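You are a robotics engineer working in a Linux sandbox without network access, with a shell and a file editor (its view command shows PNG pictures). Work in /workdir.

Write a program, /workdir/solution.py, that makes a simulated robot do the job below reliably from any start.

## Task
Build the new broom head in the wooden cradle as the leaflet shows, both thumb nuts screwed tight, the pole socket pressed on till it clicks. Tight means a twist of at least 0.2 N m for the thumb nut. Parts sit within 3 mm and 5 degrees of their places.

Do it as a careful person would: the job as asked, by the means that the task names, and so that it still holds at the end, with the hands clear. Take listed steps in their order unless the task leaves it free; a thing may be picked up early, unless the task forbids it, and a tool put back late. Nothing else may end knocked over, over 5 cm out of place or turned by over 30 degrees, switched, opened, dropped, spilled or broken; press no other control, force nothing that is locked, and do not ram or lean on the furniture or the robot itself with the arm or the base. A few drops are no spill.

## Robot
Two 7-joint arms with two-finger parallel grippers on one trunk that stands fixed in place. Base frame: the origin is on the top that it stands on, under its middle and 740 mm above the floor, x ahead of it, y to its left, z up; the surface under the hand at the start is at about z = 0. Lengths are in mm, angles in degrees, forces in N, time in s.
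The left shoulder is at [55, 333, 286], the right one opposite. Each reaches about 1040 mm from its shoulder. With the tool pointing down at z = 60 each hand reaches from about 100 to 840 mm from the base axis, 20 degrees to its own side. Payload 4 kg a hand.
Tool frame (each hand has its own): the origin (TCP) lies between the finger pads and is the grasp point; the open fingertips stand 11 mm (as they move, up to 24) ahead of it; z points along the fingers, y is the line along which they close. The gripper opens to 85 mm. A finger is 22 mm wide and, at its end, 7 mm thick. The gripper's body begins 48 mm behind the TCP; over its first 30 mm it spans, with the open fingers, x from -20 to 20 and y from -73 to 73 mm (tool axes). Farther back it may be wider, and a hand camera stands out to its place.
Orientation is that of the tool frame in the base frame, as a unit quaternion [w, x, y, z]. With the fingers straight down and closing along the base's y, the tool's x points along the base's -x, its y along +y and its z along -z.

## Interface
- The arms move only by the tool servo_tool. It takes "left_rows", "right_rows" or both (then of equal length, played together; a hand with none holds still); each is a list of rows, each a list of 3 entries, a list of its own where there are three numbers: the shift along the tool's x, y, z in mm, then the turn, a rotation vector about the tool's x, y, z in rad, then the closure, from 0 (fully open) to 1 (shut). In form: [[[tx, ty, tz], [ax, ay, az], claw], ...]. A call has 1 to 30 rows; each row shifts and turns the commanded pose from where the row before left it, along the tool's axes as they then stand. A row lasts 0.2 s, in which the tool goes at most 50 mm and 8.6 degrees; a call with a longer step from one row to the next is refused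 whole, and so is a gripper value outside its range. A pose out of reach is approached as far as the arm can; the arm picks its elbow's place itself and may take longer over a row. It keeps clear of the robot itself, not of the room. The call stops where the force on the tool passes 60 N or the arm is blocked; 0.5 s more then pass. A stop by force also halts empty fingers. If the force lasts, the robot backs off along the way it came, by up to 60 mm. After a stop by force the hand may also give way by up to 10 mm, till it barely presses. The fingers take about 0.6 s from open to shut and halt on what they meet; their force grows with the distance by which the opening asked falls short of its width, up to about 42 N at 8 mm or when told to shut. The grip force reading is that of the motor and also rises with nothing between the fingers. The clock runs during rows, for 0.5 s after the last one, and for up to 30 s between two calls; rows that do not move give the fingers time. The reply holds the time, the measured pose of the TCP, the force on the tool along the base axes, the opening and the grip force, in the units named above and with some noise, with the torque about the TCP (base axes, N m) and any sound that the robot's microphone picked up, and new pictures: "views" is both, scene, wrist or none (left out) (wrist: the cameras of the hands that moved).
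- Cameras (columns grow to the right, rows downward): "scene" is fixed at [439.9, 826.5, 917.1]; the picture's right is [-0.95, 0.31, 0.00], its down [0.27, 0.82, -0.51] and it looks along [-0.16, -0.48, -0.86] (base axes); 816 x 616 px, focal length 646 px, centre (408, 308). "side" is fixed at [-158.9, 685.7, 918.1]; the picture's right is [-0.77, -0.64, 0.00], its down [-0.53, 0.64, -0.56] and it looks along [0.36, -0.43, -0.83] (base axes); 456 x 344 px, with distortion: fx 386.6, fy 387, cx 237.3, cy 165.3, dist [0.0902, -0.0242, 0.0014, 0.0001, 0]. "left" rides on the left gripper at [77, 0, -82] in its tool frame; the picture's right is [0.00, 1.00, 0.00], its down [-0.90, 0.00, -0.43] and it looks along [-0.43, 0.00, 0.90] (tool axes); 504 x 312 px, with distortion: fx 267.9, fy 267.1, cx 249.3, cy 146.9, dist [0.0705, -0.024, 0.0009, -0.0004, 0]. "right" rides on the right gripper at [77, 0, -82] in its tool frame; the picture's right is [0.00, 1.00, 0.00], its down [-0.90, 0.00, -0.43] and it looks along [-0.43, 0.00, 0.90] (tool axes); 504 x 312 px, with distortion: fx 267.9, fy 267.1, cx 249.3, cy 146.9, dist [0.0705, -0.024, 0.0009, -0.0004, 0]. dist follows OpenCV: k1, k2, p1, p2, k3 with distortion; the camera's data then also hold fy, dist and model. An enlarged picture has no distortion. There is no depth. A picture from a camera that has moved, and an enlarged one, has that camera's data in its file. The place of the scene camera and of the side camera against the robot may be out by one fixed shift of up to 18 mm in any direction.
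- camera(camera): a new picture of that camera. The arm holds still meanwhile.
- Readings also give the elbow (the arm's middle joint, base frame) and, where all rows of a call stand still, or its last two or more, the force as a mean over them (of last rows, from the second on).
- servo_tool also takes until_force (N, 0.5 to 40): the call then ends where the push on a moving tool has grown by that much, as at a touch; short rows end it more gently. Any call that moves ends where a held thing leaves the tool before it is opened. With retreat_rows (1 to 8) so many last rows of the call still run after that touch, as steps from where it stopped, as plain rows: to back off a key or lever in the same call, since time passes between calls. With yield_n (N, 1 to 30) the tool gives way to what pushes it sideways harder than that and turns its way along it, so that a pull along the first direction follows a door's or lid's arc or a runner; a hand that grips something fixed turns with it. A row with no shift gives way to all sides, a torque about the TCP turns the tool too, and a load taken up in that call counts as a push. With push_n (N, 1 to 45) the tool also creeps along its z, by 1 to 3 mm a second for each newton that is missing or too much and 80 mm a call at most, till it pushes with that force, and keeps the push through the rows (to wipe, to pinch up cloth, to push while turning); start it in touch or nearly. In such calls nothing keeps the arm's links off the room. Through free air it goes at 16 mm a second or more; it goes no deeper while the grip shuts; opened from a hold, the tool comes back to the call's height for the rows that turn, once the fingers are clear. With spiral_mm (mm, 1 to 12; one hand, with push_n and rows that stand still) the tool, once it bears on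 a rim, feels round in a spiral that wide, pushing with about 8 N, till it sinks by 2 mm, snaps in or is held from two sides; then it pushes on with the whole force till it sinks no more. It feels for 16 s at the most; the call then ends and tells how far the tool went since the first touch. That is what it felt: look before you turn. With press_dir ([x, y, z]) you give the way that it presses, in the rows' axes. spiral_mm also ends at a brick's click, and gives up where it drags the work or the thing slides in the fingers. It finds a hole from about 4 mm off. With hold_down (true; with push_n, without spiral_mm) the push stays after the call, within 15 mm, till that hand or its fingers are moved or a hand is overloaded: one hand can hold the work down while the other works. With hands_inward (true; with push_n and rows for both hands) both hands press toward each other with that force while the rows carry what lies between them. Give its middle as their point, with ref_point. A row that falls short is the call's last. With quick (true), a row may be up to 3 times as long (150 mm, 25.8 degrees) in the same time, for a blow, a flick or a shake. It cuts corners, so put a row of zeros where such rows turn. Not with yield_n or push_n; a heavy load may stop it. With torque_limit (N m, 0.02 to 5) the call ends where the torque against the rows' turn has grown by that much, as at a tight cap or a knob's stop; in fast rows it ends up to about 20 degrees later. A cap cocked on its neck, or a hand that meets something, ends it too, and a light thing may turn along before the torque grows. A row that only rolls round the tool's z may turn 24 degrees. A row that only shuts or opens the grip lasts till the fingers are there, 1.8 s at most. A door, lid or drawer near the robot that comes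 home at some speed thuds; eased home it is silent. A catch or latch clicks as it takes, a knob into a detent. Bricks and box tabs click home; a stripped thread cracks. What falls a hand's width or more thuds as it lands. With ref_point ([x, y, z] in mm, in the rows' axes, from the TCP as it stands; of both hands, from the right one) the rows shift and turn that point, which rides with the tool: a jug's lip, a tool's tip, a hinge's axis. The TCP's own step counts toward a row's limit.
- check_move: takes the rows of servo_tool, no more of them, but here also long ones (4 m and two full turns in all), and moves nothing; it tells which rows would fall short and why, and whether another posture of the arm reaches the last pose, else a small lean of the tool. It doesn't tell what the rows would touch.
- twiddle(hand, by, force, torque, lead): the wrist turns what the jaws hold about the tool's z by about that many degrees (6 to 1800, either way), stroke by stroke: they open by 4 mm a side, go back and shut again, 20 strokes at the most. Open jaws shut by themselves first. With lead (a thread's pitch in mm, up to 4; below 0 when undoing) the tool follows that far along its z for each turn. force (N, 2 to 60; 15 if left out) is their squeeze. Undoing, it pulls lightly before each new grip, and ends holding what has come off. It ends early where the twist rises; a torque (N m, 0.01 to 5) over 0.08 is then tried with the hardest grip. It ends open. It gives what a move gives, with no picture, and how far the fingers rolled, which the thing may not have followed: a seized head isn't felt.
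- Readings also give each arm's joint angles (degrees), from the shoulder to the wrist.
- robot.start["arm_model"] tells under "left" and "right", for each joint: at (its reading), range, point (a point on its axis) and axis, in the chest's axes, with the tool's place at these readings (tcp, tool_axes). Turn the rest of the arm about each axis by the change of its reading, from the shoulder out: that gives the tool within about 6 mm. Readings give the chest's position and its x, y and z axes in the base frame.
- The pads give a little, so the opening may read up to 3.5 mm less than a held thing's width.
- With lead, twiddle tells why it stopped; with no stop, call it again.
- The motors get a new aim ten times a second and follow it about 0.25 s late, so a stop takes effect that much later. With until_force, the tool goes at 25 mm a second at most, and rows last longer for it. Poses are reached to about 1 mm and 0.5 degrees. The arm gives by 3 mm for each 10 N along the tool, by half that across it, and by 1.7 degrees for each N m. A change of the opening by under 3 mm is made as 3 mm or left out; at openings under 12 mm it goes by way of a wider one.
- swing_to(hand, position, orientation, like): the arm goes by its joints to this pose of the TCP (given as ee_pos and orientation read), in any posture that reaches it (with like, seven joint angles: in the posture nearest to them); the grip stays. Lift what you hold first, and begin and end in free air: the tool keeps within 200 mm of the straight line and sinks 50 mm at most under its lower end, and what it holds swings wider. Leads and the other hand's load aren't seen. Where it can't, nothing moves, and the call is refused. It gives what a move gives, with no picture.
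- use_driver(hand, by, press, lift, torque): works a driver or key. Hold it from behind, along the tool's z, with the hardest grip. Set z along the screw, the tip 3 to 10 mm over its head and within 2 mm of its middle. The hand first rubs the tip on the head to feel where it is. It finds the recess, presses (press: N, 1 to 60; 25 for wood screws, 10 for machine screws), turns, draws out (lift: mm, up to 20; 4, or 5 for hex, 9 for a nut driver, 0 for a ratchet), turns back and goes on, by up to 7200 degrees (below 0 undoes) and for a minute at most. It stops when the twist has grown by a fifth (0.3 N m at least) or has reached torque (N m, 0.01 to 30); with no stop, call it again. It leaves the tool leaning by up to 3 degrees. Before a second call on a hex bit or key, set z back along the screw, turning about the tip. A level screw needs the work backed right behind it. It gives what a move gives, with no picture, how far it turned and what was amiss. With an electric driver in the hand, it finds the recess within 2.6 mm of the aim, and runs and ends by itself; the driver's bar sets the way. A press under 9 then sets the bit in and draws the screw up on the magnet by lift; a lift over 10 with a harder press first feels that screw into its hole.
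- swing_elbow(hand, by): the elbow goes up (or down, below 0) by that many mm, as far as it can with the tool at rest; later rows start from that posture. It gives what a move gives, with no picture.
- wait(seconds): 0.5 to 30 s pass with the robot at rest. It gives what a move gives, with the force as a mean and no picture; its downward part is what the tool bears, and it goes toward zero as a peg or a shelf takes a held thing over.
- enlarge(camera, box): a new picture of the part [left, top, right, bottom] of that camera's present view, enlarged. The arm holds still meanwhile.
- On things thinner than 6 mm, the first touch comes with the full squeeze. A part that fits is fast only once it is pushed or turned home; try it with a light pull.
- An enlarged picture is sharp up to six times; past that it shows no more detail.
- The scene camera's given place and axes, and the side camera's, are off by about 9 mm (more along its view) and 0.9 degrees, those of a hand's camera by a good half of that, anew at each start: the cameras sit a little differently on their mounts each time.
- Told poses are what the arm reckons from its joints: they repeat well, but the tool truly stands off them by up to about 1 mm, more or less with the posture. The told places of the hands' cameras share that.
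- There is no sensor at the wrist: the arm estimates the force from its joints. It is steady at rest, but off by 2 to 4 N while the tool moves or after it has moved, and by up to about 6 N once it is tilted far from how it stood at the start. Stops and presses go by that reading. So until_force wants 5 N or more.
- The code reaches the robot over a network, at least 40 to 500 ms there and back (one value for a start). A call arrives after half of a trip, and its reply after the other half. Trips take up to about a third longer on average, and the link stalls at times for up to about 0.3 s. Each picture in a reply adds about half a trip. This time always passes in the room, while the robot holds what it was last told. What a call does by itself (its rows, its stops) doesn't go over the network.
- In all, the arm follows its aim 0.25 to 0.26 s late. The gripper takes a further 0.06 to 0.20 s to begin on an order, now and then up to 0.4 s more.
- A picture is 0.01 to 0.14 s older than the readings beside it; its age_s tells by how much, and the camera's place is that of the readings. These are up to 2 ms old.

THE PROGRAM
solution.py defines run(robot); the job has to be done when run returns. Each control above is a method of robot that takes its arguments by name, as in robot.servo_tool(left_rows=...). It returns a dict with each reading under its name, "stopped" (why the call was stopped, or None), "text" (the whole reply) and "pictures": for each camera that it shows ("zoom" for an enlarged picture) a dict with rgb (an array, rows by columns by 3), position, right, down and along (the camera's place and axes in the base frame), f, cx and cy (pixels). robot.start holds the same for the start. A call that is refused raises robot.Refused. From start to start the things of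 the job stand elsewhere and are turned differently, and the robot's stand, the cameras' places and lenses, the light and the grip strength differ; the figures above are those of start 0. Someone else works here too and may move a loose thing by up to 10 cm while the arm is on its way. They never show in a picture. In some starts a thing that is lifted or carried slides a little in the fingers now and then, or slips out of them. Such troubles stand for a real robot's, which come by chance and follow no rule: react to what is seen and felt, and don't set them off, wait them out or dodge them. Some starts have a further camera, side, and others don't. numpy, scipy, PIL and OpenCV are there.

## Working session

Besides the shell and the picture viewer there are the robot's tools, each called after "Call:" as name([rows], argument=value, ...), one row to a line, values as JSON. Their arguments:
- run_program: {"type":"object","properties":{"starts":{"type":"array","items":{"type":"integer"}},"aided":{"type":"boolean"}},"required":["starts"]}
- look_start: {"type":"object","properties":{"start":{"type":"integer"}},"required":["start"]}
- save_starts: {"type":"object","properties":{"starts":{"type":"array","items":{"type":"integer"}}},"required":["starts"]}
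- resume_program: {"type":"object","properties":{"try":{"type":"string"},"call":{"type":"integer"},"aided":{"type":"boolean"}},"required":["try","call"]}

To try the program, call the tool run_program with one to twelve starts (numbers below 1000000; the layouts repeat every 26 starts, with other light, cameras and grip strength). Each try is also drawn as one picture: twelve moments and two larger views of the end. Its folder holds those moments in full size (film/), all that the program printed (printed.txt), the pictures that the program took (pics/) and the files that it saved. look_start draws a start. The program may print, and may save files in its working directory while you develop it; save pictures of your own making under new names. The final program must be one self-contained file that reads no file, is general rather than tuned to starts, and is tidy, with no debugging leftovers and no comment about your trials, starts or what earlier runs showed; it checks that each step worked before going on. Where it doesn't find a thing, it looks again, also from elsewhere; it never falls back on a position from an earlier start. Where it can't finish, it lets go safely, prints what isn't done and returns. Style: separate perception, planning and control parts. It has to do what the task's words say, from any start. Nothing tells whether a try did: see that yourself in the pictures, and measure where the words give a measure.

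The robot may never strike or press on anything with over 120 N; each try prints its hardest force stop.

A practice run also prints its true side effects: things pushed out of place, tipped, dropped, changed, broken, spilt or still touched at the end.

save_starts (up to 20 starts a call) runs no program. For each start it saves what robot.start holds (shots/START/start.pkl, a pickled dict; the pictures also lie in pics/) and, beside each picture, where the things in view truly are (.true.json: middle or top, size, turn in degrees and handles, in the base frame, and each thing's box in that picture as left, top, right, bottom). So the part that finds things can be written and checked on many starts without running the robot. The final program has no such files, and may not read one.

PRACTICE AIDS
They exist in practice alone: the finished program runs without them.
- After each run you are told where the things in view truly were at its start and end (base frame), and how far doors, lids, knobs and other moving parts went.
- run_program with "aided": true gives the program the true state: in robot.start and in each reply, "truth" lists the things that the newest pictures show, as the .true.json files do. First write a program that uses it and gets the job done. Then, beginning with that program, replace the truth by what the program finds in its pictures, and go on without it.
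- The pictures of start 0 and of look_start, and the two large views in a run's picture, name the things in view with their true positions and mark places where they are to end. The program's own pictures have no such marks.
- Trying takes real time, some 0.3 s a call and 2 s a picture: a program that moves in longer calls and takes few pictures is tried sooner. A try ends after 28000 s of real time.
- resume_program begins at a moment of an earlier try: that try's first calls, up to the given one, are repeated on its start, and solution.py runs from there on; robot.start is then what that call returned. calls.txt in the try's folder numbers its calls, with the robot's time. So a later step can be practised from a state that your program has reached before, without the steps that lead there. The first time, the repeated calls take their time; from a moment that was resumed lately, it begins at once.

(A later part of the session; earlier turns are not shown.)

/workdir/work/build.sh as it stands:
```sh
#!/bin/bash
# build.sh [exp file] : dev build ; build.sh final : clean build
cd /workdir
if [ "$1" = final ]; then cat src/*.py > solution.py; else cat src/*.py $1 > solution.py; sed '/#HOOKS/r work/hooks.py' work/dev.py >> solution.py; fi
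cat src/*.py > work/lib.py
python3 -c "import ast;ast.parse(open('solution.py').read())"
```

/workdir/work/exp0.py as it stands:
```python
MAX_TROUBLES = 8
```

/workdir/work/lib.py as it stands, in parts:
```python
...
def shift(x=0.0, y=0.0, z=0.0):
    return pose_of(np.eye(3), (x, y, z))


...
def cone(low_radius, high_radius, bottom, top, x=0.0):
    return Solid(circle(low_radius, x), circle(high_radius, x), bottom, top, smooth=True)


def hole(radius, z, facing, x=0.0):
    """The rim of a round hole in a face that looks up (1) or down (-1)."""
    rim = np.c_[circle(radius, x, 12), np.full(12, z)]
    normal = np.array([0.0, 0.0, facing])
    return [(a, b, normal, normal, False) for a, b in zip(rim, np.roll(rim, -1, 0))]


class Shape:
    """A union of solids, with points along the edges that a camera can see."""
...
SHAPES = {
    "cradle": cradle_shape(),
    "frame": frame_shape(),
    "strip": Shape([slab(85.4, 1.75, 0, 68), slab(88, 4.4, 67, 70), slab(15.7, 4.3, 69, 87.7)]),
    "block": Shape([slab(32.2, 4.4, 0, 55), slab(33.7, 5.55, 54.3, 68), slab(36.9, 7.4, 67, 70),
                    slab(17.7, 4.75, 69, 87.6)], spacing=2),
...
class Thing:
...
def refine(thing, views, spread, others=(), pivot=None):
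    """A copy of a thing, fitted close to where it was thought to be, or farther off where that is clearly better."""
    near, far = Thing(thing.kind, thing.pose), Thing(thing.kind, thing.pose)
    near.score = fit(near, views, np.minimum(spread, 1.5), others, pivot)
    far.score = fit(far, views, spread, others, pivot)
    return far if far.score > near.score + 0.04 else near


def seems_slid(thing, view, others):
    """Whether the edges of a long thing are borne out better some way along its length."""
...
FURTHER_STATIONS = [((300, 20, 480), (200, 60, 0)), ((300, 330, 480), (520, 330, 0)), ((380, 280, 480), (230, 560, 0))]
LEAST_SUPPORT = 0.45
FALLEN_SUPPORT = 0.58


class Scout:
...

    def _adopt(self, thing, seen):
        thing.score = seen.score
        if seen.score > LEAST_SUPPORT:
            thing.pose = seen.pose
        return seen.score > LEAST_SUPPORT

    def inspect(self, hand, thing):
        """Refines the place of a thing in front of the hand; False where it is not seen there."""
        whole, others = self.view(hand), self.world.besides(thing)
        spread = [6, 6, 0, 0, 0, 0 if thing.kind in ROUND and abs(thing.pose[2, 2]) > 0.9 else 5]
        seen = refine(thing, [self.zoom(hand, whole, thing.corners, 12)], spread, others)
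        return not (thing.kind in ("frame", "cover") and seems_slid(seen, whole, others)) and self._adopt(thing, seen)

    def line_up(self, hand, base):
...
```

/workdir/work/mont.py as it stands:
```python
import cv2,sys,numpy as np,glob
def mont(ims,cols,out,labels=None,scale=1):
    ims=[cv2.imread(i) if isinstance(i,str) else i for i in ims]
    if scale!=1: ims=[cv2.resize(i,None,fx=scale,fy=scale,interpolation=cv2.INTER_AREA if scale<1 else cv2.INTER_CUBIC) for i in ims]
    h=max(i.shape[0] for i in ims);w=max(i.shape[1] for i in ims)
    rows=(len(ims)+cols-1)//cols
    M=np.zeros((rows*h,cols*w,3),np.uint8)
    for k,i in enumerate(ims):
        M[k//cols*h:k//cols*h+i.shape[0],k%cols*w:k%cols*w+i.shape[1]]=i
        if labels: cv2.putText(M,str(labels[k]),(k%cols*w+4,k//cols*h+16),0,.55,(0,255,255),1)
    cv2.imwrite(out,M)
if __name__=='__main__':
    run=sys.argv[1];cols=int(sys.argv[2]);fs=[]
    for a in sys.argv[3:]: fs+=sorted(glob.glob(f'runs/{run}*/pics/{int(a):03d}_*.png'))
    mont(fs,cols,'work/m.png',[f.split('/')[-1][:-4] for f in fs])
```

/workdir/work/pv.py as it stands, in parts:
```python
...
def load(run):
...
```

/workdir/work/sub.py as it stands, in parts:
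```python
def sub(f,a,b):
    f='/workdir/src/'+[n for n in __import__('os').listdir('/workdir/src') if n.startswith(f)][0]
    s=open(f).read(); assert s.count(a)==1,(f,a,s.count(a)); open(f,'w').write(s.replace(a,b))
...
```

```bash
cd /workdir/runs; grep -h -E ' (inspect|tell_ends|examine|watch|line_up) ' 03[3-8]*/notes.txt | python3 -c "
import sys,re,collections,numpy as np
D=collections.defaultdict(list)
for l in sys.stdin:
    p=l.split()
    if 'sup' not in p: continue
    D[(p[1],p[2],p[4])].append(float(p[p.index('sup')+1]))
for k in sorted(D):
    v=np.sort(D[k]); print(k,len(v),v[:6] if k[2]!='False' else v[::-1][:14],np.median(v).round(2))
"
```

```text
('examine', 'block', 'True') 72 [0.55 0.64 0.64 0.65 0.65 0.66] 0.75
('examine', 'cover', 'True') 81 [0.59 0.61 0.64 0.64 0.64 0.65] 0.71
('examine', 'frame', 'True') 57 [0.68 0.74 0.76 0.77 0.77 0.77] 0.84
('examine', 'nut', 'False') 1 [0.25] 0.25
('examine', 'nut', 'True') 47 [0.61 0.62 0.67 0.67 0.68 0.69] 0.76
('examine', 'socket', 'True') 32 [0.71 0.71 0.72 0.73 0.73 0.73] 0.78
('examine', 'strip', 'True') 19 [0.71 0.73 0.76 0.77 0.79 0.83] 0.84
('inspect', 'block', 'True') 160 [0.62 0.69 0.69 0.69 0.7  0.71] 0.81
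('inspect', 'cover', 'False') 2 [0.8  0.09] 0.44
('inspect', 'cover', 'True') 55 [0.59 0.66 0.68 0.69 0.71 0.72] 0.76
('inspect', 'frame', 'True') 74 [0.61 0.61 0.62 0.62 0.66 0.67] 0.78
('inspect', 'nut', 'False') 4 [0.43 0.42 0.41 0.41] 0.42
('inspect', 'nut', 'True') 113 [0.48 0.48 0.5  0.5  0.51 0.6 ] 0.79
('inspect', 'socket', 'True') 68 [0.46 0.48 0.52 0.52 0.55 0.56] 0.69
('inspect', 'strip', 'True') 86 [0.47 0.51 0.52 0.53 0.59 0.63] 0.79
('line_up', 'cover', 'None') 16 [0.44 0.64 0.72 0.74 0.74 0.75] 0.76
('line_up', 'frame', 'None') 149 [0. 0. 0. 0. 0. 0.] 0.75
('tell_ends', 'socket', 'False') 3 [0.35 0.34 0.12] 0.34
('tell_ends', 'socket', 'True') 17 [0.55 0.72 0.74 0.77 0.81 0.82] 0.84
('watch', 'block', 'True') 11 [0.54 0.58 0.58 0.59 0.61 0.62] 0.62
('watch', 'cover', 'True') 7 [0.48 0.49 0.5  0.69 0.8  0.84] 0.69
('watch', 'frame', 'True') 3 [0.79 0.81 0.85] 0.81
('watch', 'strip', 'True') 23 [0.59 0.62 0.67 0.68 0.72 0.73] 0.78
```

```bash
cd /workdir/runs; grep -H -E ' (inspect (nut|strip|cover)|tell_ends socket) ' 03[3-8]*/notes.txt | awk '{for(i=1;i<=NF;i++) if($i=="sup" && $(i+1)<0.56) print}' | sed 's/ \+/ /g; s/notes.txt://' | cut -c1-170; grep -H -E 'line_up' 03[68]*/notes.txt | awk '{for(i=1;i<=NF;i++) if($i=="sup" && $(i+1)<0.45) print}' | sed 's/ \+/ /g; s/notes.txt://' | cut -c1-90 | head -20
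```

```text
035_start276/[612] tell_ends socket r True sup 0.55 mid [ 110.8 -185.1 13.8] moved [ -2.4 1.6 61.1 0. 171.1 -7.5] TRUE-EST [ 2.2 -0.9 1.2]
035_start278/[107] inspect strip r True sup 0.51 mid [493.9 157.9 6.1] moved [ 0.1 -0.1 0.9 -0. -0.5 -0. ] TRUE-EST [-4.9 -3.9 17.9] tilt 58/85
035_start278/[110] inspect strip r True sup 0.52 mid [494.1 158.1 6.1] moved [ 0.1 -0. 0.2 -0. -0.1 -0. ] TRUE-EST [-5.1 -4.1 17.9] tilt 58/85
035_start278/[279] inspect strip r True sup 0.53 mid [491.9 154.1 2.8] moved [ 0.5 -0. 0.4 0. -0.3 -0. ] TRUE-EST [-4.9 -2.1 20.2] tilt 60/88
035_start278/[282] inspect strip r True sup 0.47 mid [492.6 154.2 2.8] moved [-0.3 -0. 0.7 0. -0. -0. ] TRUE-EST [-5.6 -2.2 20.2] tilt 60/88
035_start278/[825] inspect nut r False sup 0.41 mid [ 534.5 -358.3 14.6] moved [0. 0. 0. 0. 0. 0.] TRUE-EST [-234.5 165.3 111.4] tilt 0/118
035_start278/[944] inspect nut r True sup 0.48 mid [540.8 -39.1 21.4] moved [-2.4 -3. -3.3 -0. 2.1 -1.8] TRUE-EST [-240.8 -153.9 104.6] tilt 0/132
035_start278/[947] inspect nut r False sup 0.42 mid [540.8 -39.1 21.4] moved [0. 0. 0. 0. 0. 0.] TRUE-EST [-240.8 -153.9 104.6] tilt 0/132
035_start278/[950] inspect nut r False sup 0.43 mid [540.8 -39.1 21.4] moved [0. 0. 0. 0. 0. 0.] TRUE-EST [-240.8 -153.9 104.6] tilt 0/132
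035_start278/[976] inspect nut r True sup 0.51 mid [543.8 -35.4 16.7] moved [ 0.5 0.2 0.1 0. -0.2 0.2] TRUE-EST [-243.8 -157.6 109.3] tilt 0/133
035_start278/[979] inspect nut r True sup 0.48 mid [544.3 -36.2 16.7] moved [ 0.5 -0.4 -0.5 -0. 0.3 -0.3] TRUE-EST [-244.3 -156.8 109.3] tilt 0/133
035_start278/[1220] inspect nut r True sup 0.50 mid [ 538.2 -176.4 16. ] moved [-2.9 -1.2 2.4 0. 1.9 1. ] TRUE-EST [-238.2 -16.6 110. ] tilt 0/63
035_start278/[1223] inspect nut r False sup 0.41 mid [ 538.2 -176.4 16. ] moved [0. 0. 0. 0. 0. 0.] TRUE-EST [-238.2 -16.6 110. ] tilt 0/63
035_start278/[1226] inspect nut r True sup 0.50 mid [ 538. -176.4 16. ] moved [-0. 0.1 -0.2 0. 0.3 0.2] TRUE-EST [-238. -16.6 110. ] tilt 0/63
035_start289/[632] tell_ends socket r False sup 0.34 mid [ 363. -337.4 14.8] moved [0. 0. 0. 0. 0. 0.] TRUE-EST [-6. 12.4 0.2]
036_start290/[619] tell_ends socket l False sup 0.12 mid [357.5 155.3 14.8] moved [0. 0. 0. 0. 0. 0.] TRUE-EST [ 38.5 -17.3 -0.8]
036_start292/[525] tell_ends socket r False sup 0.35 mid [ 342. -318.4 14.8] moved [0. 0. 0. 0. 0. 0.] TRUE-EST [-13. -7.6 0.2]
038_start654/[282] inspect cover r False sup 0.09 mid [ 360.5 -198.5 22.7] moved [0. 0. 0. 0. 0. 0.] TRUE-EST [-21.5 -94.5 0.3]
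036_start286/[327] line_up frame l None sup 0.00 mid [299.8 309.9 98.4] moved [0. 0. 0. 0.
036_start287/[334] line_up frame r None sup 0.00 mid [298.2 -90.8 98.4] moved [0. 0. 0. 0.
036_start288/[397] line_up frame l None sup 0.00 mid [299.7 308.7 98.4] moved [0. 0. 0. 0.
036_start290/[540] line_up frame r None sup 0.00 mid [250.2 259.5 98.4] moved [0. 0. 0. 0.
036_start292/[320] line_up frame l None sup 0.00 mid [299. -90.4 98.4] moved [0. 0. 0. 0. 
036_start296/[771] line_up frame l None sup 0.00 mid [301.1 210. 98.4] moved [0. 0. 0. 0. 
036_start296/[984] line_up cover l None sup 0.44 mid [301.9 208.6 108.6] moved [0. 0. 0. 0
038_start534/[235] line_up frame r None sup 0.00 mid [298.4 -89.3 98.4] moved [0. 0. 0. 0.
038_start561/[228] line_up frame l None sup 0.00 mid [299.4 -90.5 98.4] moved [0. 0. 0. 0.
038_start590/[226] line_up frame r None sup 0.00 mid [300.3 -89.9 98.5] moved [0. 0. 0. 0.
038_start598/[225] line_up frame l None sup 0.00 mid [298.9 311.4 98.5] moved [0. 0. 0. 0.
038_start626/[250] line_up frame l None sup 0.00 mid [299.2 308.5 98.5] moved [0. 0. 0. 0.
038_start654/[310] line_up frame r None sup 0.00 mid [248.7 259.2 98.4] moved [0. 0. 0. 0.
```

```bash
cd /workdir/work; cat q7.py | head -40; cat sub.py; cat st.py | head -40
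```

```text
from st import *
ims=[];keep=[]
for run,ids in (('038_start534',(372,375)),('038_start626',(374,377)),('038_start598',(369,372))):
    L,views,_=load(run)
    for v in views:
        if v.i in ids:
            T=[t for t in v.things if t.kind=='socket'][0];s=refine(T,[v],[6,6,0,0,0,0],[t for t in v.things if t is not T]);ims.append(draw(v,[s]));v._colours=v._coloured_for=None;keep.append(v)
pickle.dump(keep,open('/tmp/sock.pkl','wb'))
mont(ims,3,'m.png',['']*len(ims),0.9)
def sub(f,a,b):
    f='/workdir/src/'+[n for n in __import__('os').listdir('/workdir/src') if n.startswith(f)][0]
    s=open(f).read(); assert s.count(a)==1,(f,a,s.count(a)); open(f,'w').write(s.replace(a,b))
def cut(f,a,b,new):
    """replace from a up to (not including) b"""
    f='/workdir/src/'+[n for n in __import__('os').listdir('/workdir/src') if n.startswith(f)][0]
    s=open(f).read(); assert s.count(a)==1,(f,a,s.count(a)); i=s.index(a); j=s.index(b,i+1) if b else len(s); open(f,'w').write(s[:i]+new+s[j:])
from pv import *
def state(run,i):
    L,S=pickle.load(open(f'/workdir/runs/{run}/log.pkl','rb'));st=L[0][2];R=dict(st)
    for n,k,o in L[:i+1]: R.update(o)
    s=S[i+1] if i+1 in S else S[i];w=World(st);w.left,w.right,w.back,w.floor=s['room']
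    for k,p,se in s['things']: w.things.append(Thing(k,p));w.things[-1].seated=se
    return L,R,w,Planner(st,w)
```

```bash
cd /workdir/work; cat pv.py | head -40; cat > q8.py <<'E'
from st import *
keep=pickle.load(open('/tmp/sock.pkl','rb'))
rng=np.random.default_rng(0)
for name,sh in dict(cur=SHAPES['socket'],
   a=Shape([cone(14.5, 14.5, 0, 26), cone(14.5, 13.2, 26, 60)], hole(7.4, 0, -1) + hole(9.1, 60, 1)),
   b=Shape([cone(15, 15, 0, 26), cone(13.6, 13.2, 26, 60)], hole(7.4, 0, -1) + hole(9.1, 60, 1)),
   c=Shape([cone(15, 15, 0, 26), cone(14, 13.2, 26, 60)], hole(7.4, 0, -1) + hole(9.1, 60, 1))).items():
    SHAPES['socket']=sh;out=[]
    for v in keep:
        T=[t for t in v.things if t.kind=='socket'][0];o=[t for t in v.things if t is not T]
        out.append(round(refine(T,[v],[6,6,0,0,0,5],o).score,2))
    print(name,out)
    if name=='cur':
        for d in (10,15,25,40,80):
            r=[]
            for v in keep:
                T=[t for t in v.things if t.kind=='socket'][0];o=[t for t in v.things if t is not T]
                for a in range(0,360,45):
                    G=Thing('socket',shift(d*np.cos(np.radians(a)),d*np.sin(np.radians(a)))@T.pose);s=refine(G,[v],[6,6,0,0,0,5],o)
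                    if np.linalg.norm(s.middle-T.middle)>3:r.append(round(s.score,2))
            print(d,len(r),sorted(r)[::-1][:10])
E
python3 q8.py
```

```text
import sys,pickle,glob,time,json
sys.path.insert(0,'/workdir/work')
from lib import *
import lib
from mont import mont
np.set_printoptions(precision=2,suppress=True,linewidth=170)
KIND={'slotted frame':'frame','bristle block':'block','squeegee strip':'strip','head cover':'cover','thumb nut':'nut','pole socket':'socket','bristle holder':'block holder','strip holder':'strip holder','leaflet':'leaflet','refill carton':'carton'}
def load(run):
    L=pickle.load(open(glob.glob(f'/workdir/runs/{run}/log.pkl')[0],'rb'));L,S=L if isinstance(L,tuple) else (L,{});st=L[0][2]
    world=World(st);pl=Planner(st,world);cams={h:Camera() for h in HANDS};R=dict(st);views=[];truth={}
    for i,(n,k,o) in enumerate(L):
        R.update(o)
        for t in o.get('truth',[]): truth.setdefault((t['name'],tuple(t['centre'])),t)
        for c,p in o.get('pictures',{}).items():
            h=k['camera'] if c=='zoom' else c
            if h not in HANDS: continue
            tool=pose_of(Rotation.from_quat(np.roll(R[h+'_orientation'],-1)).as_matrix(),R[h+'_ee_pos'])
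            if c!='zoom': cams[h].learn_cast(p['rgb'])
            oh=other_hand(h)
            v=View(p,cams[h],tool,R[h+'_gripper_width'],np.r_[MAST_BALLS,pl.body(h,R[h+'_joint angles'])[:15],pl.body(oh,R[oh+'_joint angles'])]*[1,1,1,.9]);v.i=i;v.hand=h;v.rgb=p['rgb'];v.zoom=c=='zoom';v.w=R[h+'_gripper_width'];v.truth=o.get('truth',[]);views.append(v)
            if S.get(i):
                v.things=[]
                for kk,pp,se in S[i]['things']: v.things.append(Thing(kk,pp));v.things[-1].seated=se
                cams[h].correction=S[max(S)]['cams'][h][0]
    return L,views,[t for t in truth.values() if t['name'] in KIND]
def draw(v,things,sc=1,gain=1.2,gamma=1,mask=False):
    im=255*(v.rgb[...,::-1]/255.*gain).clip(0,1)**gamma
    if mask: im[...,2]=np.where(v.mask()>.5,im[...,2],im[...,2]*.5+90)
    im=cv2.resize(im.astype(np.uint8),None,fx=sc,fy=sc,interpolation=cv2.INTER_CUBIC)
    for t in things:
        e=Edges(v,t,[o for o in things if o is not t],0)
        if not len(e.points): continue
        off,w=e.nearest(np.zeros(len(e.points)),1.)
        for a,b in zip(e.pixels,w): 
            x,y=int(a[0]*sc),int(a[1]*sc);im[y:y+1+(sc>1),x:x+1+(sc>1)]=(0,255,255) if b>.4 else(0,0,255)
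    return im
def yaw(T,kind=''): 
    a=T[:3,2] if kind=='socket' else T[:3,0]
    return np.degrees(np.arctan2(a[1],a[0]))
cur [0.48, 0.57, 0.46, 0.56, 0.56]
10 33 [0.47, 0.46, 0.42, 0.42, 0.41, 0.4, 0.4, 0.4, 0.4, 0.38]
15 40 [0.4, 0.37, 0.37, 0.36, 0.34, 0.32, 0.32, 0.32, 0.31, 0.31]
25 40 [0.39, 0.38, 0.37, 0.35, 0.33, 0.31, 0.29, 0.29, 0.28, 0.27]
40 40 [0.32, 0.31, 0.29, 0.29, 0.29, 0.28, 0.28, 0.28, 0.28, 0.27]
80 40 [0.28, 0.26, 0.24, 0.22, 0.15, 0.14, 0.14, 0.13, 0.11, 0.11]
a [0.49, 0.59, 0.6, 0.53, 0.58]
b [0.46, 0.54, 0.49, 0.53, 0.54]
c [0.47, 0.53, 0.5, 0.54, 0.56]
```

View /workdir/work/m.png

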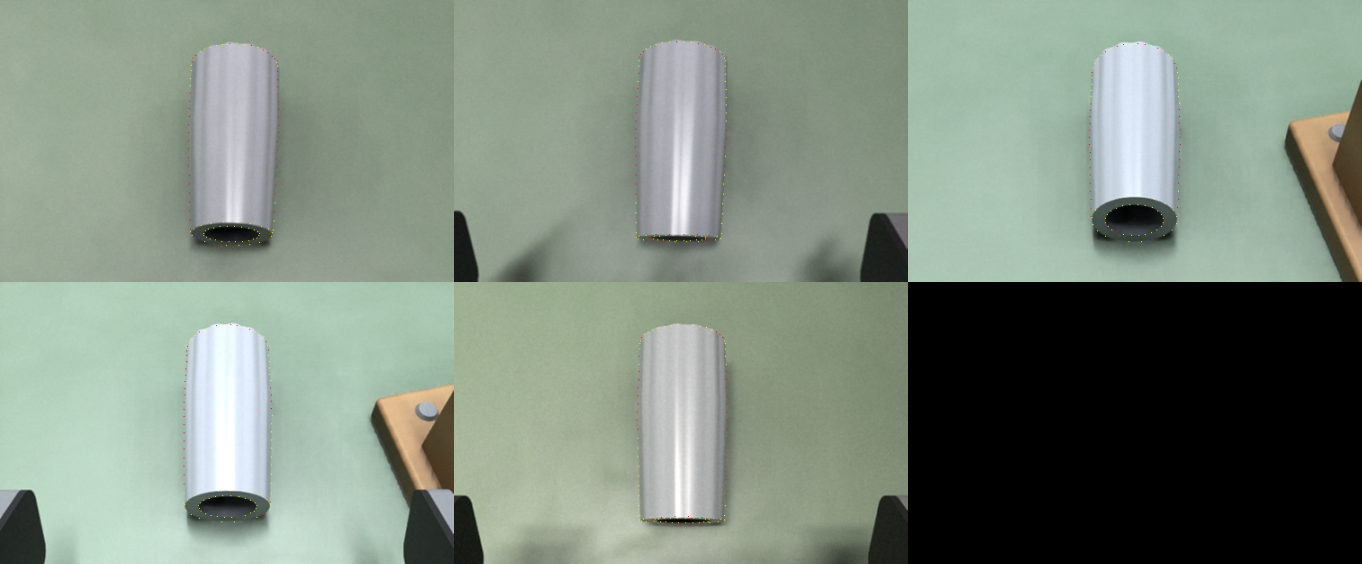

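```bash
cd /workdir/work; cp -r ../src src_v8; python3 - <<'E'
from sub import *
sub('50','''LEAST_SUPPORT = 0.45
FALLEN_SUPPORT = 0.58
''','''# The share of its outline that the pictures must bear out for a part that is expected, one that is being sought,
# and one that a close look has just found.
LEAST_SUPPORT = 0.45
FALLEN_SUPPORT = 0.58
FAINT_SUPPORT = 0.35
''')
sub('50','''    def _adopt(self, thing, seen):
        thing.score = seen.score
        if seen.score > LEAST_SUPPORT:
            thing.pose = seen.pose
        return seen.score > LEAST_SUPPORT
''','''    def _adopt(self, thing, seen, least=LEAST_SUPPORT):
        thing.score = seen.score
        if seen.score > least:
            thing.pose = seen.pose
        return seen.score > least
''')
sub('50','''        return not (thing.kind in ("frame", "cover") and seems_slid(seen, whole, others)) and self._adopt(thing, seen)
''','''        if thing.kind in ("frame", "cover") and seems_slid(seen, whole, others):
            return False
        return self._adopt(thing, seen, FAINT_SUPPORT if thing.fallen and not thing.seated else LEAST_SUPPORT)
''')
E
cat ../src/40_control.py ../src/30_planning.py
```

```text
# ======================================================================================
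# Control
# ======================================================================================

def closure_for(width):
    return float(np.clip(1 - width / 85, 0, 1))


class Arm:
    """Moves one arm and keeps track of its commanded pose."""

    def __init__(self, robot, readings, hand):
        self.robot, self.readings, self.hand = robot, readings, hand
        self.aim = self.measured
        self.closure = 0.0
        self.held_width = None

    @property
    def measured(self):
        rotation = Rotation.from_quat(np.roll(self.readings[self.hand + "_orientation"], -1))
        return pose_of(rotation.as_matrix(), self.readings[self.hand + "_ee_pos"])

    @property
    def joints(self):
        return np.array(self.readings[self.hand + "_joint angles"])

    @property
    def width(self):
        return self.readings[self.hand + "_gripper_width"]

    def _call(self, control, **arguments):
        before = self.measured
        try:
            reply = getattr(self.robot, control)(**arguments)
        except self.robot.Refused as refusal:
            raise NoWay(f"the {self.hand} arm refused a move: {refusal}") from refusal
        self.readings.update(reply)
        if reply["stopped"]:
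            self.aim = self.measured
        if self.held_width and (self.width < self.held_width - 4 or "left the tool" in (reply["stopped"] or "")):
            self.aim, self.held_width = self.measured, None
            raise Dropped((before + self.aim)[:3, 3] / 2)
        return reply

    def swing(self, pose, joints):
        quaternion = np.roll(Rotation.from_matrix(pose[:3, :3]).as_quat(), 1)
        reply = self._call("swing_to", hand=self.hand, position=pose[:3, 3].tolist(),
                           orientation=quaternion.tolist(), like=joints.tolist())
        if not reply["stopped"]:
            self.aim = pose
        return reply

    def move(self, pose, speed=100.0, rest=0, **options):
        """Goes straight to a pose, at a speed in mm/s."""
        distance, angle = difference(self.aim, pose)
        count = int(max(1, np.ceil(distance / (speed * 0.2)), np.ceil(angle / 6)))
        step = step_of(inverse(self.aim) @ pose) / count
        spin = Rotation.from_rotvec(step[3:])
        rows = [[(spin ** -i).apply(step[:3]).tolist(), step[3:].tolist(), self.closure] for i in range(count)]
        rows += [[[0, 0, 0], [0, 0, 0], self.closure]] * rest
        for first in range(0, len(rows), 30):
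            reply = self._call("servo_tool", **{self.hand + "_rows": rows[first:first + 30]}, **options)
            if reply["stopped"]:
                return reply
        self.aim = self.measured if "push_n" in options else pose
        return reply

    def home_in(self, pose, **options):
        """Goes to a pose from where the tool is measured to be, which takes out the drift of earlier moves."""
        self.aim = self.measured
        return self.move(pose, **options)

    def touch_down(self, pose):
        """Goes down till it touches, a little past the pose at most, and returns its height over the pose."""
        far = self.measured[2, 3] - pose[2, 3] > 20
        if not (far and self.home_in(raised(pose, 16), speed=20, until_force=6)["stopped"]):
            self.home_in(raised(pose, -9), speed=10, until_force=6)
        return self.measured[2, 3] - pose[2, 3]

    def feel_round(self):
        """Presses down and goes round in a spiral till the held part sinks in."""
        self.move(self.aim, rest=2, push_n=10, spiral_mm=3.5, press_dir=(-self.aim[2, :3]).tolist())

    def feel_down(self, pose):
        """Touches down, feeling round wherever the held part meets a rim, and returns the height over the pose."""
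        height, before = self.touch_down(pose), np.inf
        while 2.5 < height < before - 2:
            self.feel_round()
            height, before = self.touch_down(shift(*(self.measured - pose)[:2, 3]) @ pose), height
        return height

    def grip(self, width):
        self.held_width = None
        if self.closure != closure_for(width):
            self.closure = closure_for(width)
            self.move(self.aim)

    def release(self, back=LOOK_BACK):
        """Opens the fingers and backs off along them."""
        self.grip(opening_for(self.width))
        self.move(self.aim @ shift(z=-35), speed=60)
        self.closure = 0.0
        self.move(self.aim @ shift(z=35 - back))

    def screw(self, degrees, torque, lead):
        reply = self._call("twiddle", hand=self.hand, by=degrees, force=20, torque=torque, lead=lead)
        self.aim, self.closure = self.measured, closure_for(self.width)
        return reply

    def picture(self, box=None):
        if box is None:
            return self.robot.camera(camera=self.hand)["pictures"][self.hand]
        return self.robot.enlarge(camera=self.hand, box=box)["pictures"]["zoom"]


class Rig:
    """Both arms, moved along planned ways."""

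    def __init__(self, robot, world):
        self.robot = robot
        readings = dict(robot.start)
        self.arms = {hand: Arm(robot, readings, hand) for hand in HANDS}
        self.planner = Planner(robot.start, world)
        self.loads = {hand: np.zeros((0, 4)) for hand in HANDS}
        self.bumps = 0

    def balls(self, hand):
        return np.r_[hand_balls(self.arms[hand].width), self.loads[hand]]

    def surroundings(self, hand, without=()):
        other = self.arms[other_hand(hand)]
        return self.planner.surroundings(hand, without, other.joints, other.width)

    def _swing(self, hand, pose, joints):
        """Follows a straight joint path, in shorter and shorter pieces where the arm refuses it as a whole."""
        arm = self.arms[hand]
        try:
            reply = arm.swing(pose, joints)
        except NoWay:
            if np.abs(joints - arm.joints).max() > 20:
                middle = (arm.joints + joints) / 2
                self._swing(hand, self.planner.chains[hand].place(middle)[0][0], middle)
                return np.abs(arm.joints - middle).max() < 12 and self._swing(hand, pose, joints)
            reply = arm.home_in(pose)
            if difference(arm.measured, pose)[0] > 8:
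                arm.aim = arm.measured
                raise
        if reply["stopped"]:
            self.bumps += 1
            raise Trouble(f"the {hand} arm was stopped on its way")
        return True

    def _follow(self, hand, pose, joints):
        """Swings to a goal, planning anew where the arm takes another posture; False where there is no way."""
        arm, chain = self.arms[hand], self.planner.chains[hand]
        for _ in range(6):
            way = self.planner.way(hand, arm.joints, joints, self.balls(hand), self.surroundings(hand))
            if way is None:
                break
            try:
                if all(self._swing(hand, chain.place(waypoint)[0][0], waypoint)
                       and np.abs(arm.joints - waypoint).max() < 12 for waypoint in way[:-1]):
                    if self._swing(hand, pose, joints):
                        return True
            except NoWay:
                break
        return False

    def travel(self, hand, goals):
        """Swings to the first goal (tool pose, joint angles) that there is a way to, and returns its index."""
        for index in itertools.islice(itertools.cycle(range(min(len(goals), 6))), 12):
            if self._follow(hand, *goals[index]):
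                return index
        raise NoWay(f"no way was found for the {hand} arm")

    def ranked(self, hand, poses, least_gap):
        """The best posture for each of the poses that can be reached, the easiest first."""
        balls, surroundings, goals = self.balls(hand), self.surroundings(hand), []
        for pose in poses:
            cost, joints = self.planner.postures(hand, [pose], balls, surroundings, least_gap)
            if len(cost):
                cost = cost + np.abs(joints - self.arms[hand].joints).max(1) / 90
                goals.append((cost.min(), pose, joints[cost.argmin()]))
        return [goal[1:] for goal in sorted(goals, key=lambda goal: goal[0])]

    def park(self, hand):
        """Takes an empty hand up and out of the way."""
        if not self.arms[hand].held_width and np.abs(self.arms[hand].joints - PARKED)[:6].max() > 25:
            self.travel(hand, [(self.planner.chains[hand].place(PARKED)[0][0], PARKED)])


def camera_pose(eye, target, heading):
    """The tool pose that looks from eye at target, with the top of the picture toward a heading."""
    along = unit(np.subtract(target, eye))
    right = unit(np.cross(along, turn("z", heading)[:3, 0]))
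    return pose_of(np.c_[right, np.cross(along, right), along], eye) @ inverse(CAMERA_MOUNT)


# ======================================================================================
# Planning
# ======================================================================================

WRIST_BALLS = np.array([(0, 0, -65, 23), (0, 25, -70, 24), (0, -25, -70, 24), (0, 0, -112, 41),
                        (0, 0, -155, 43), (0, 0, -200, 43), (0, 0, -250, 45), (0, 0, -305, 52),
                        (48, 0, -108, 20), (73, 0, -100, 23), (92, 0, -100, 23), (-40, 0, -103, 22),
                        (60, 24, -162, 31), (60, -24, -162, 31)], float)
MAST_BALLS = np.r_[[(0, 0, 25, 52), (45, 0, 100, 38), (-200, 0, 860, 80)],
                   np.linspace((-10, 0, 90, 42), (-200, 0, 820, 36), 18)]
JOINT_MARGINS = np.array([6, 6, 6, 2.5, 10, 5, 22])
SHOULDER_LEAN = 56  # leaning farther back, the arm may take a posture of its own in a swing
PARKED = np.array([0, -25, 0, 75, 0, 60, 0], float)


def hand_balls(width):
    """Balls (x, y, z, radius) round a hand with this opening, in the tool frame."""
    half, tip = width / 2, fingertip(width)
    balls = [(x, side * (half + 4), tip - back, radius)
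             for x in (-6.5, 6.5) for side in SIDES for back, radius in ((4.5, 4.5), (14, 6))]
    for side in SIDES:
        balls += [(0, side * (half + 5), tip - 25, 11), (0, side * (half + 9), tip - 38, 14),
                  (0, side * (half + 14), tip - 54, 17), (0, side * (49 + width * 0.07), -70, 19)]
    return np.r_[balls, WRIST_BALLS]


def carry_balls(poses, balls):
    """The balls as they lie for each of the poses."""
    centres = np.einsum("nij,kj->nki", poses[:, :3, :3], balls[:, :3]) + poses[:, None, :3, 3]
    return np.concatenate([centres, np.broadcast_to(balls[:, 3:], centres.shape[:2] + (1,))], -1)


def gap_between(balls, others):
    apart = np.linalg.norm(balls[..., :, None, :3] - others[..., None, :, :3], axis=-1)
    return (apart - balls[..., :, None, 3] - others[..., None, :, 3]).min(-1)


def angle_about(axis, start, end):
    start, end = (v - (v @ axis)[..., None] * axis for v in (start, end))
    return np.arctan2(np.cross(start, end) @ axis, (start * end).sum(-1))


class Chain:
    """The kinematics of one arm."""

    def __init__(self, start, hand):
        model = start["arm_model"][hand]
        chest = pose_of(np.array(start["chest axes"]).T, start["chest position"])
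        self.home = np.array(model["at"])
        self.limits = np.array(model["range"])
        self.limits[1, 0] = -SHOULDER_LEAN
        self.points = carry(chest, model["point"])
        self.axes = unit(np.array(model["axis"]) @ chest[:3, :3].T)
        self.tool = chest @ pose_of(Rotation.from_matrix(np.array(model["tool_axes"]).T).as_matrix(), model["tcp"])
        self.shoulder = np.r_[self.points[0, :2], self.points[1, 2]]
        self.column = np.array([(*self.shoulder[:2], z, 48) for z in (25, 70, 115, 160, 205, 245)]
                               + [(*self.points[1], 56)])
        self.upper = np.c_[np.linspace(self.points[1], self.points[3], 9)[1:], [50] * 7 + [57]]
        self.lower = np.c_[np.linspace(self.points[3], self.points[5], 7)[1:-1], [50, 48, 46, 44, 44]]

    def _spin(self, joint, angles):
        return Rotation.from_rotvec(angles[:, None] * self.axes[joint]).as_matrix()

    def _links(self, joints):
        angles = np.radians(np.atleast_2d(joints) - self.home)
        links = [np.tile(np.eye(4), (len(angles), 1, 1))]
        for joint, point in enumerate(self.points):
            step = links[0].copy()
            step[:, :3, :3] = self._spin(joint, angles[:, joint])
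            step[:, :3, 3] = point - step[:, :3, :3] @ point
            links.append(links[-1] @ step)
        return links[1:]

    def place(self, joints):
        """Tool poses, upper arm balls and forearm balls for rows of joint angles."""
        links = self._links(joints)
        return links[6] @ self.tool, carry_balls(links[2], self.upper), carry_balls(links[3], self.lower)

    def _two_turns(self, joint, start, end, sign):
        """The turns of a joint and the next one that take one vector to the other."""
        outer, inner = self.axes[joint], self.axes[joint + 1]
        along_outer, along_inner = end @ outer, start @ inner
        across = sign * np.sqrt((start * start).sum(-1) - along_outer ** 2 - along_inner ** 2)
        between = (along_outer[:, None] * outer + along_inner[:, None] * inner
                   + across[:, None] * np.cross(outer, inner))
        return angle_about(outer, between, end), angle_about(inner, start, between)

    def solve(self, pose):
        """Joint angles for a tool pose, one row for each posture; NaN where a posture cannot reach it."""
        third, bend, lean, flip = np.array(list(itertools.product(range(-120, 121, 10), *[(-1, 1)] * 3))).T
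        whole = pose @ inverse(self.tool)
        elbow, hinge = self.points[3], self.axes[3]
        reach = np.tile(carry(whole, self.points[5]) - self.shoulder, (len(third), 1))
        angles = np.zeros((len(third), 7))
        angles[:, 2] = np.radians(third - self.home[2])
        twist = self._spin(2, angles[:, 2])
        forearm = self.points[5] - elbow
        back = (self.shoulder - self.points[2]) @ twist + self.points[2] - elbow
        along = forearm @ hinge, back @ hinge
        radii = np.sqrt(forearm @ forearm - along[0] ** 2), np.sqrt((back * back).sum(1) - along[1] ** 2)
        span = (reach * reach).sum(1) - (along[0] - along[1]) ** 2
        with np.errstate(invalid="ignore"):
            opening = np.arccos((radii[0] ** 2 + radii[1] ** 2 - span) / (2 * radii[0] * radii[1]))
            angles[:, 3] = angle_about(hinge, forearm, back) + bend * opening
            wrist = self._spin(3, np.nan_to_num(angles[:, 3])) @ forearm + elbow - self.points[2]
            wrist = np.einsum("nij,nj->ni", twist, wrist) + self.points[2] - self.shoulder
            angles[:, 0], angles[:, 1] = self._two_turns(0, wrist, reach, lean)
            rest = whole[:3, :3]
            for joint in range(4):
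                rest = self._spin(joint, -np.nan_to_num(angles[:, joint])) @ rest
            roll = np.tile(self.axes[6], (len(third), 1))
            angles[:, 4], angles[:, 5] = self._two_turns(4, roll, rest @ self.axes[6], flip)
            for joint in (4, 5):
                rest = self._spin(joint, -np.nan_to_num(angles[:, joint])) @ rest
            angles[:, 6] = angle_about(self.axes[6], self.axes[5], rest @ self.axes[5])
            joints = (np.degrees(angles) + self.home + 180) % 360 - 180
            inside = (joints > self.limits[:, 0] + JOINT_MARGINS) & (joints < self.limits[:, 1] - JOINT_MARGINS)
        joints[~inside.all(1)] = np.nan
        return joints


class Planner:
    """Finds postures and ways that keep an arm and its load clear of the room and the robot."""

    WANTED_GAP = 25.0

    def __init__(self, start, world):
        self.world = world
        self.chains = {hand: Chain(start, hand) for hand in HANDS}
        self.random = np.random.default_rng(0)

    def body(self, hand, joints, width=85):
        """All the balls of an arm in one posture."""
        tool, upper, lower = self.chains[hand].place(joints)
        return np.r_[self.chains[hand].column, upper[0], lower[0], carry_balls(tool, hand_balls(width))[0]]

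    def surroundings(self, hand, without=(), other_joints=PARKED, other_width=85):
        """What an arm has to keep clear of: balls of the robot, and things."""
        return np.r_[MAST_BALLS, self.body(other_hand(hand), other_joints, other_width)], self.world.besides(*without)

    def _room_gap(self, balls, surroundings):
        robot, things = surroundings
        centres, radii = balls[..., :3], balls[..., 3]
        back, left, right = self.world.walls()
        gap = np.minimum.reduce([back - centres[..., 0], left - centres[..., 1], centres[..., 1] - right]) - radii
        gap = np.minimum(gap, gap_between(balls, robot) - 8)
        for thing in things:
            local = carry(inverse(thing.pose), centres)
            near = (np.maximum(thing.shape.low - local, local - thing.shape.high).max(-1) - radii
                    < 2 * self.WANTED_GAP)
            gap[near] = np.minimum(gap[near], thing.shape.distance(local[near]) - radii[near])
        return gap

    def _hand_gaps(self, hand, tools, balls, surroundings):
        """The gap round each ball of the hand, and its height over the table, for each tool pose."""
        placed = carry_balls(tools, balls)
        gaps = np.minimum(self._room_gap(placed, surroundings), gap_between(placed, self.chains[hand].column))
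        return gaps, placed[..., 2] - placed[..., 3] - self.world.floor

    def _arm_gap(self, hand, joints, balls, surroundings):
        tools, upper, lower = self.chains[hand].place(joints)
        links = np.concatenate([upper[:, 1:], lower], 1)
        gap = np.minimum(self._room_gap(links, surroundings), links[..., 2] - links[..., 3] - self.world.floor)
        return np.minimum(gap.min(1), gap_between(carry_balls(tools, balls), upper).min(1)), tools

    def gap(self, hand, joints, balls, surroundings):
        """The least gap round the arm for each row of joint angles."""
        gap, tools = self._arm_gap(hand, joints, balls, surroundings)
        return np.minimum(gap, np.minimum(*self._hand_gaps(hand, tools, balls, surroundings)).min(1))

    def hand_gap(self, hand, poses, balls, surroundings):
        """The least gap round the hand behind its fingers, over all the tool poses."""
        return np.minimum(*self._hand_gaps(hand, np.array(poses), balls[balls[:, 2] < -45], surroundings)).min()

    def postures(self, hand, poses, balls, surroundings, least_gap=2.0):
        """Costs and joint angles, at the first pose, of the postures that can go through all the poses."""
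        nothing = np.zeros(0), np.zeros((0, 7))
        gaps, heights = self._hand_gaps(hand, np.array(poses), balls, surroundings)
        fingers = balls[:, 2] > -45
        hand_gap = np.minimum(gaps, heights)[:, ~fingers].min()
        if min(hand_gap, gaps[:, fingers].min() + 2) < least_gap:
            return nothing
        joints = np.array([self.chains[hand].solve(pose) for pose in poses])
        joints = joints[:, np.isfinite(joints).all((0, 2))]
        joints = joints[:, np.ptp(joints, axis=0).max(1) < 60] if joints.size else joints
        if not joints.size:
            return nothing
        gap = self._arm_gap(hand, joints.reshape(-1, 7), balls, surroundings)[0].reshape(len(poses), -1).min(0)
        size = np.abs(joints).max(0)
        cost = (size[:, 2] / 60) ** 2 + (size[:, 4] / 100) ** 2 + (np.maximum(size[:, 6] - 110, 0) / 30) ** 2
        cost += (np.maximum(25 - np.abs(joints[..., 5]).min(0), 0) / 10) ** 2
        cost += (np.maximum(size[:, 3] - 136, 0) / 5) ** 2 + (np.maximum(35 - joints[..., 3].min(0), 0) / 15) ** 2
        cost += sum(6 * np.maximum(1 - each / self.WANTED_GAP, 0) ** 2 for each in (gap, hand_gap))
        return cost[gap > least_gap], joints[0, gap > least_gap]

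    def way(self, hand, start, goal, balls, surroundings):
        """Joint waypoints from start to goal whose straight joint paths are free, or None."""
        def gaps(joints):
            return np.concatenate([self.gap(hand, joints[first:first + 40], balls, surroundings)
                                   for first in range(0, len(joints), 40)])

        end_gaps = gaps(np.array([start, goal]))

        def free(first, last):
            joints = np.linspace(first, last, int(np.abs(last - first).max() / 2.5) + 2)
            needed = np.full(len(joints), self.WANTED_GAP * 0.8)
            for end, end_gap in zip((start, goal), end_gaps):
                needed = np.minimum(needed, end_gap - 1.5 + 0.3 * np.abs(joints - end).max(1))
            return (gaps(joints) >= needed).all()

        if free(start, goal):
            return self._split(hand, start, goal)
        limits = self.chains[hand].limits + (8, -8)
        limits[1, 0] = min(start[1], goal[1], PARKED[1])
        spread = self.random.uniform(5, 45, (600, 1)) * self.random.normal(size=(600, 7))
        blend = np.clip(self.random.uniform(-0.3, 1.3, (600, 1)), 0, 1)
        nodes = np.clip(start + (goal - start) * blend + spread, *limits.T)
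        nodes = np.r_[[start, goal], nodes[gaps(nodes) > self.WANTED_GAP][:150]]
        length = np.linalg.norm((nodes[:, None] - nodes) * [1, 1.3, 1, 1, 0.6, 0.6, 0.4], axis=-1) + 25
        length[0, 1] = length[1, 0] = 0
        checked = set()
        for _ in range(300):
            before = dijkstra(length, indices=0, return_predecessors=True)[1]
            if before[1] < 0:
                break
            route = [1]
            while route[0] != 0:
                route.insert(0, before[route[0]])
            for a, b in zip(route, route[1:]):
                if (a, b) not in checked and not free(nodes[a], nodes[b]):
                    length[a, b] = length[b, a] = 0
                    break
                checked.add((a, b))
            else:
                return [joints for a, b in zip(route, route[1:]) for joints in self._split(hand, nodes[a], nodes[b])]
        return None

    def _split(self, hand, first, last):
        """Halves a joint path until the tool keeps near the straight line in each piece, as a swing demands."""
        path = self.chains[hand].place(np.linspace(first, last, 11))[0][:, :3, 3]
        bulge = np.linalg.norm(path - np.linspace(path[0], path[-1], 11), axis=1).max()
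        if bulge < 130 and path[:, 2].min() > min(path[0, 2], path[-1, 2]) - 30:
            return [last]
        middle = (first + last) / 2
        return self._split(hand, first, middle) + self._split(hand, middle, last)


def nearest_hand(thing):
    return HANDS[int(thing.middle[1] < 0)]


def other_hand(hand):
    return HANDS[1 - HANDS.index(hand)]
```

```bash
cd /workdir; work/build.sh work/exp0.py; awk 'length>120' src/*.py
```

```text
(no output)
```

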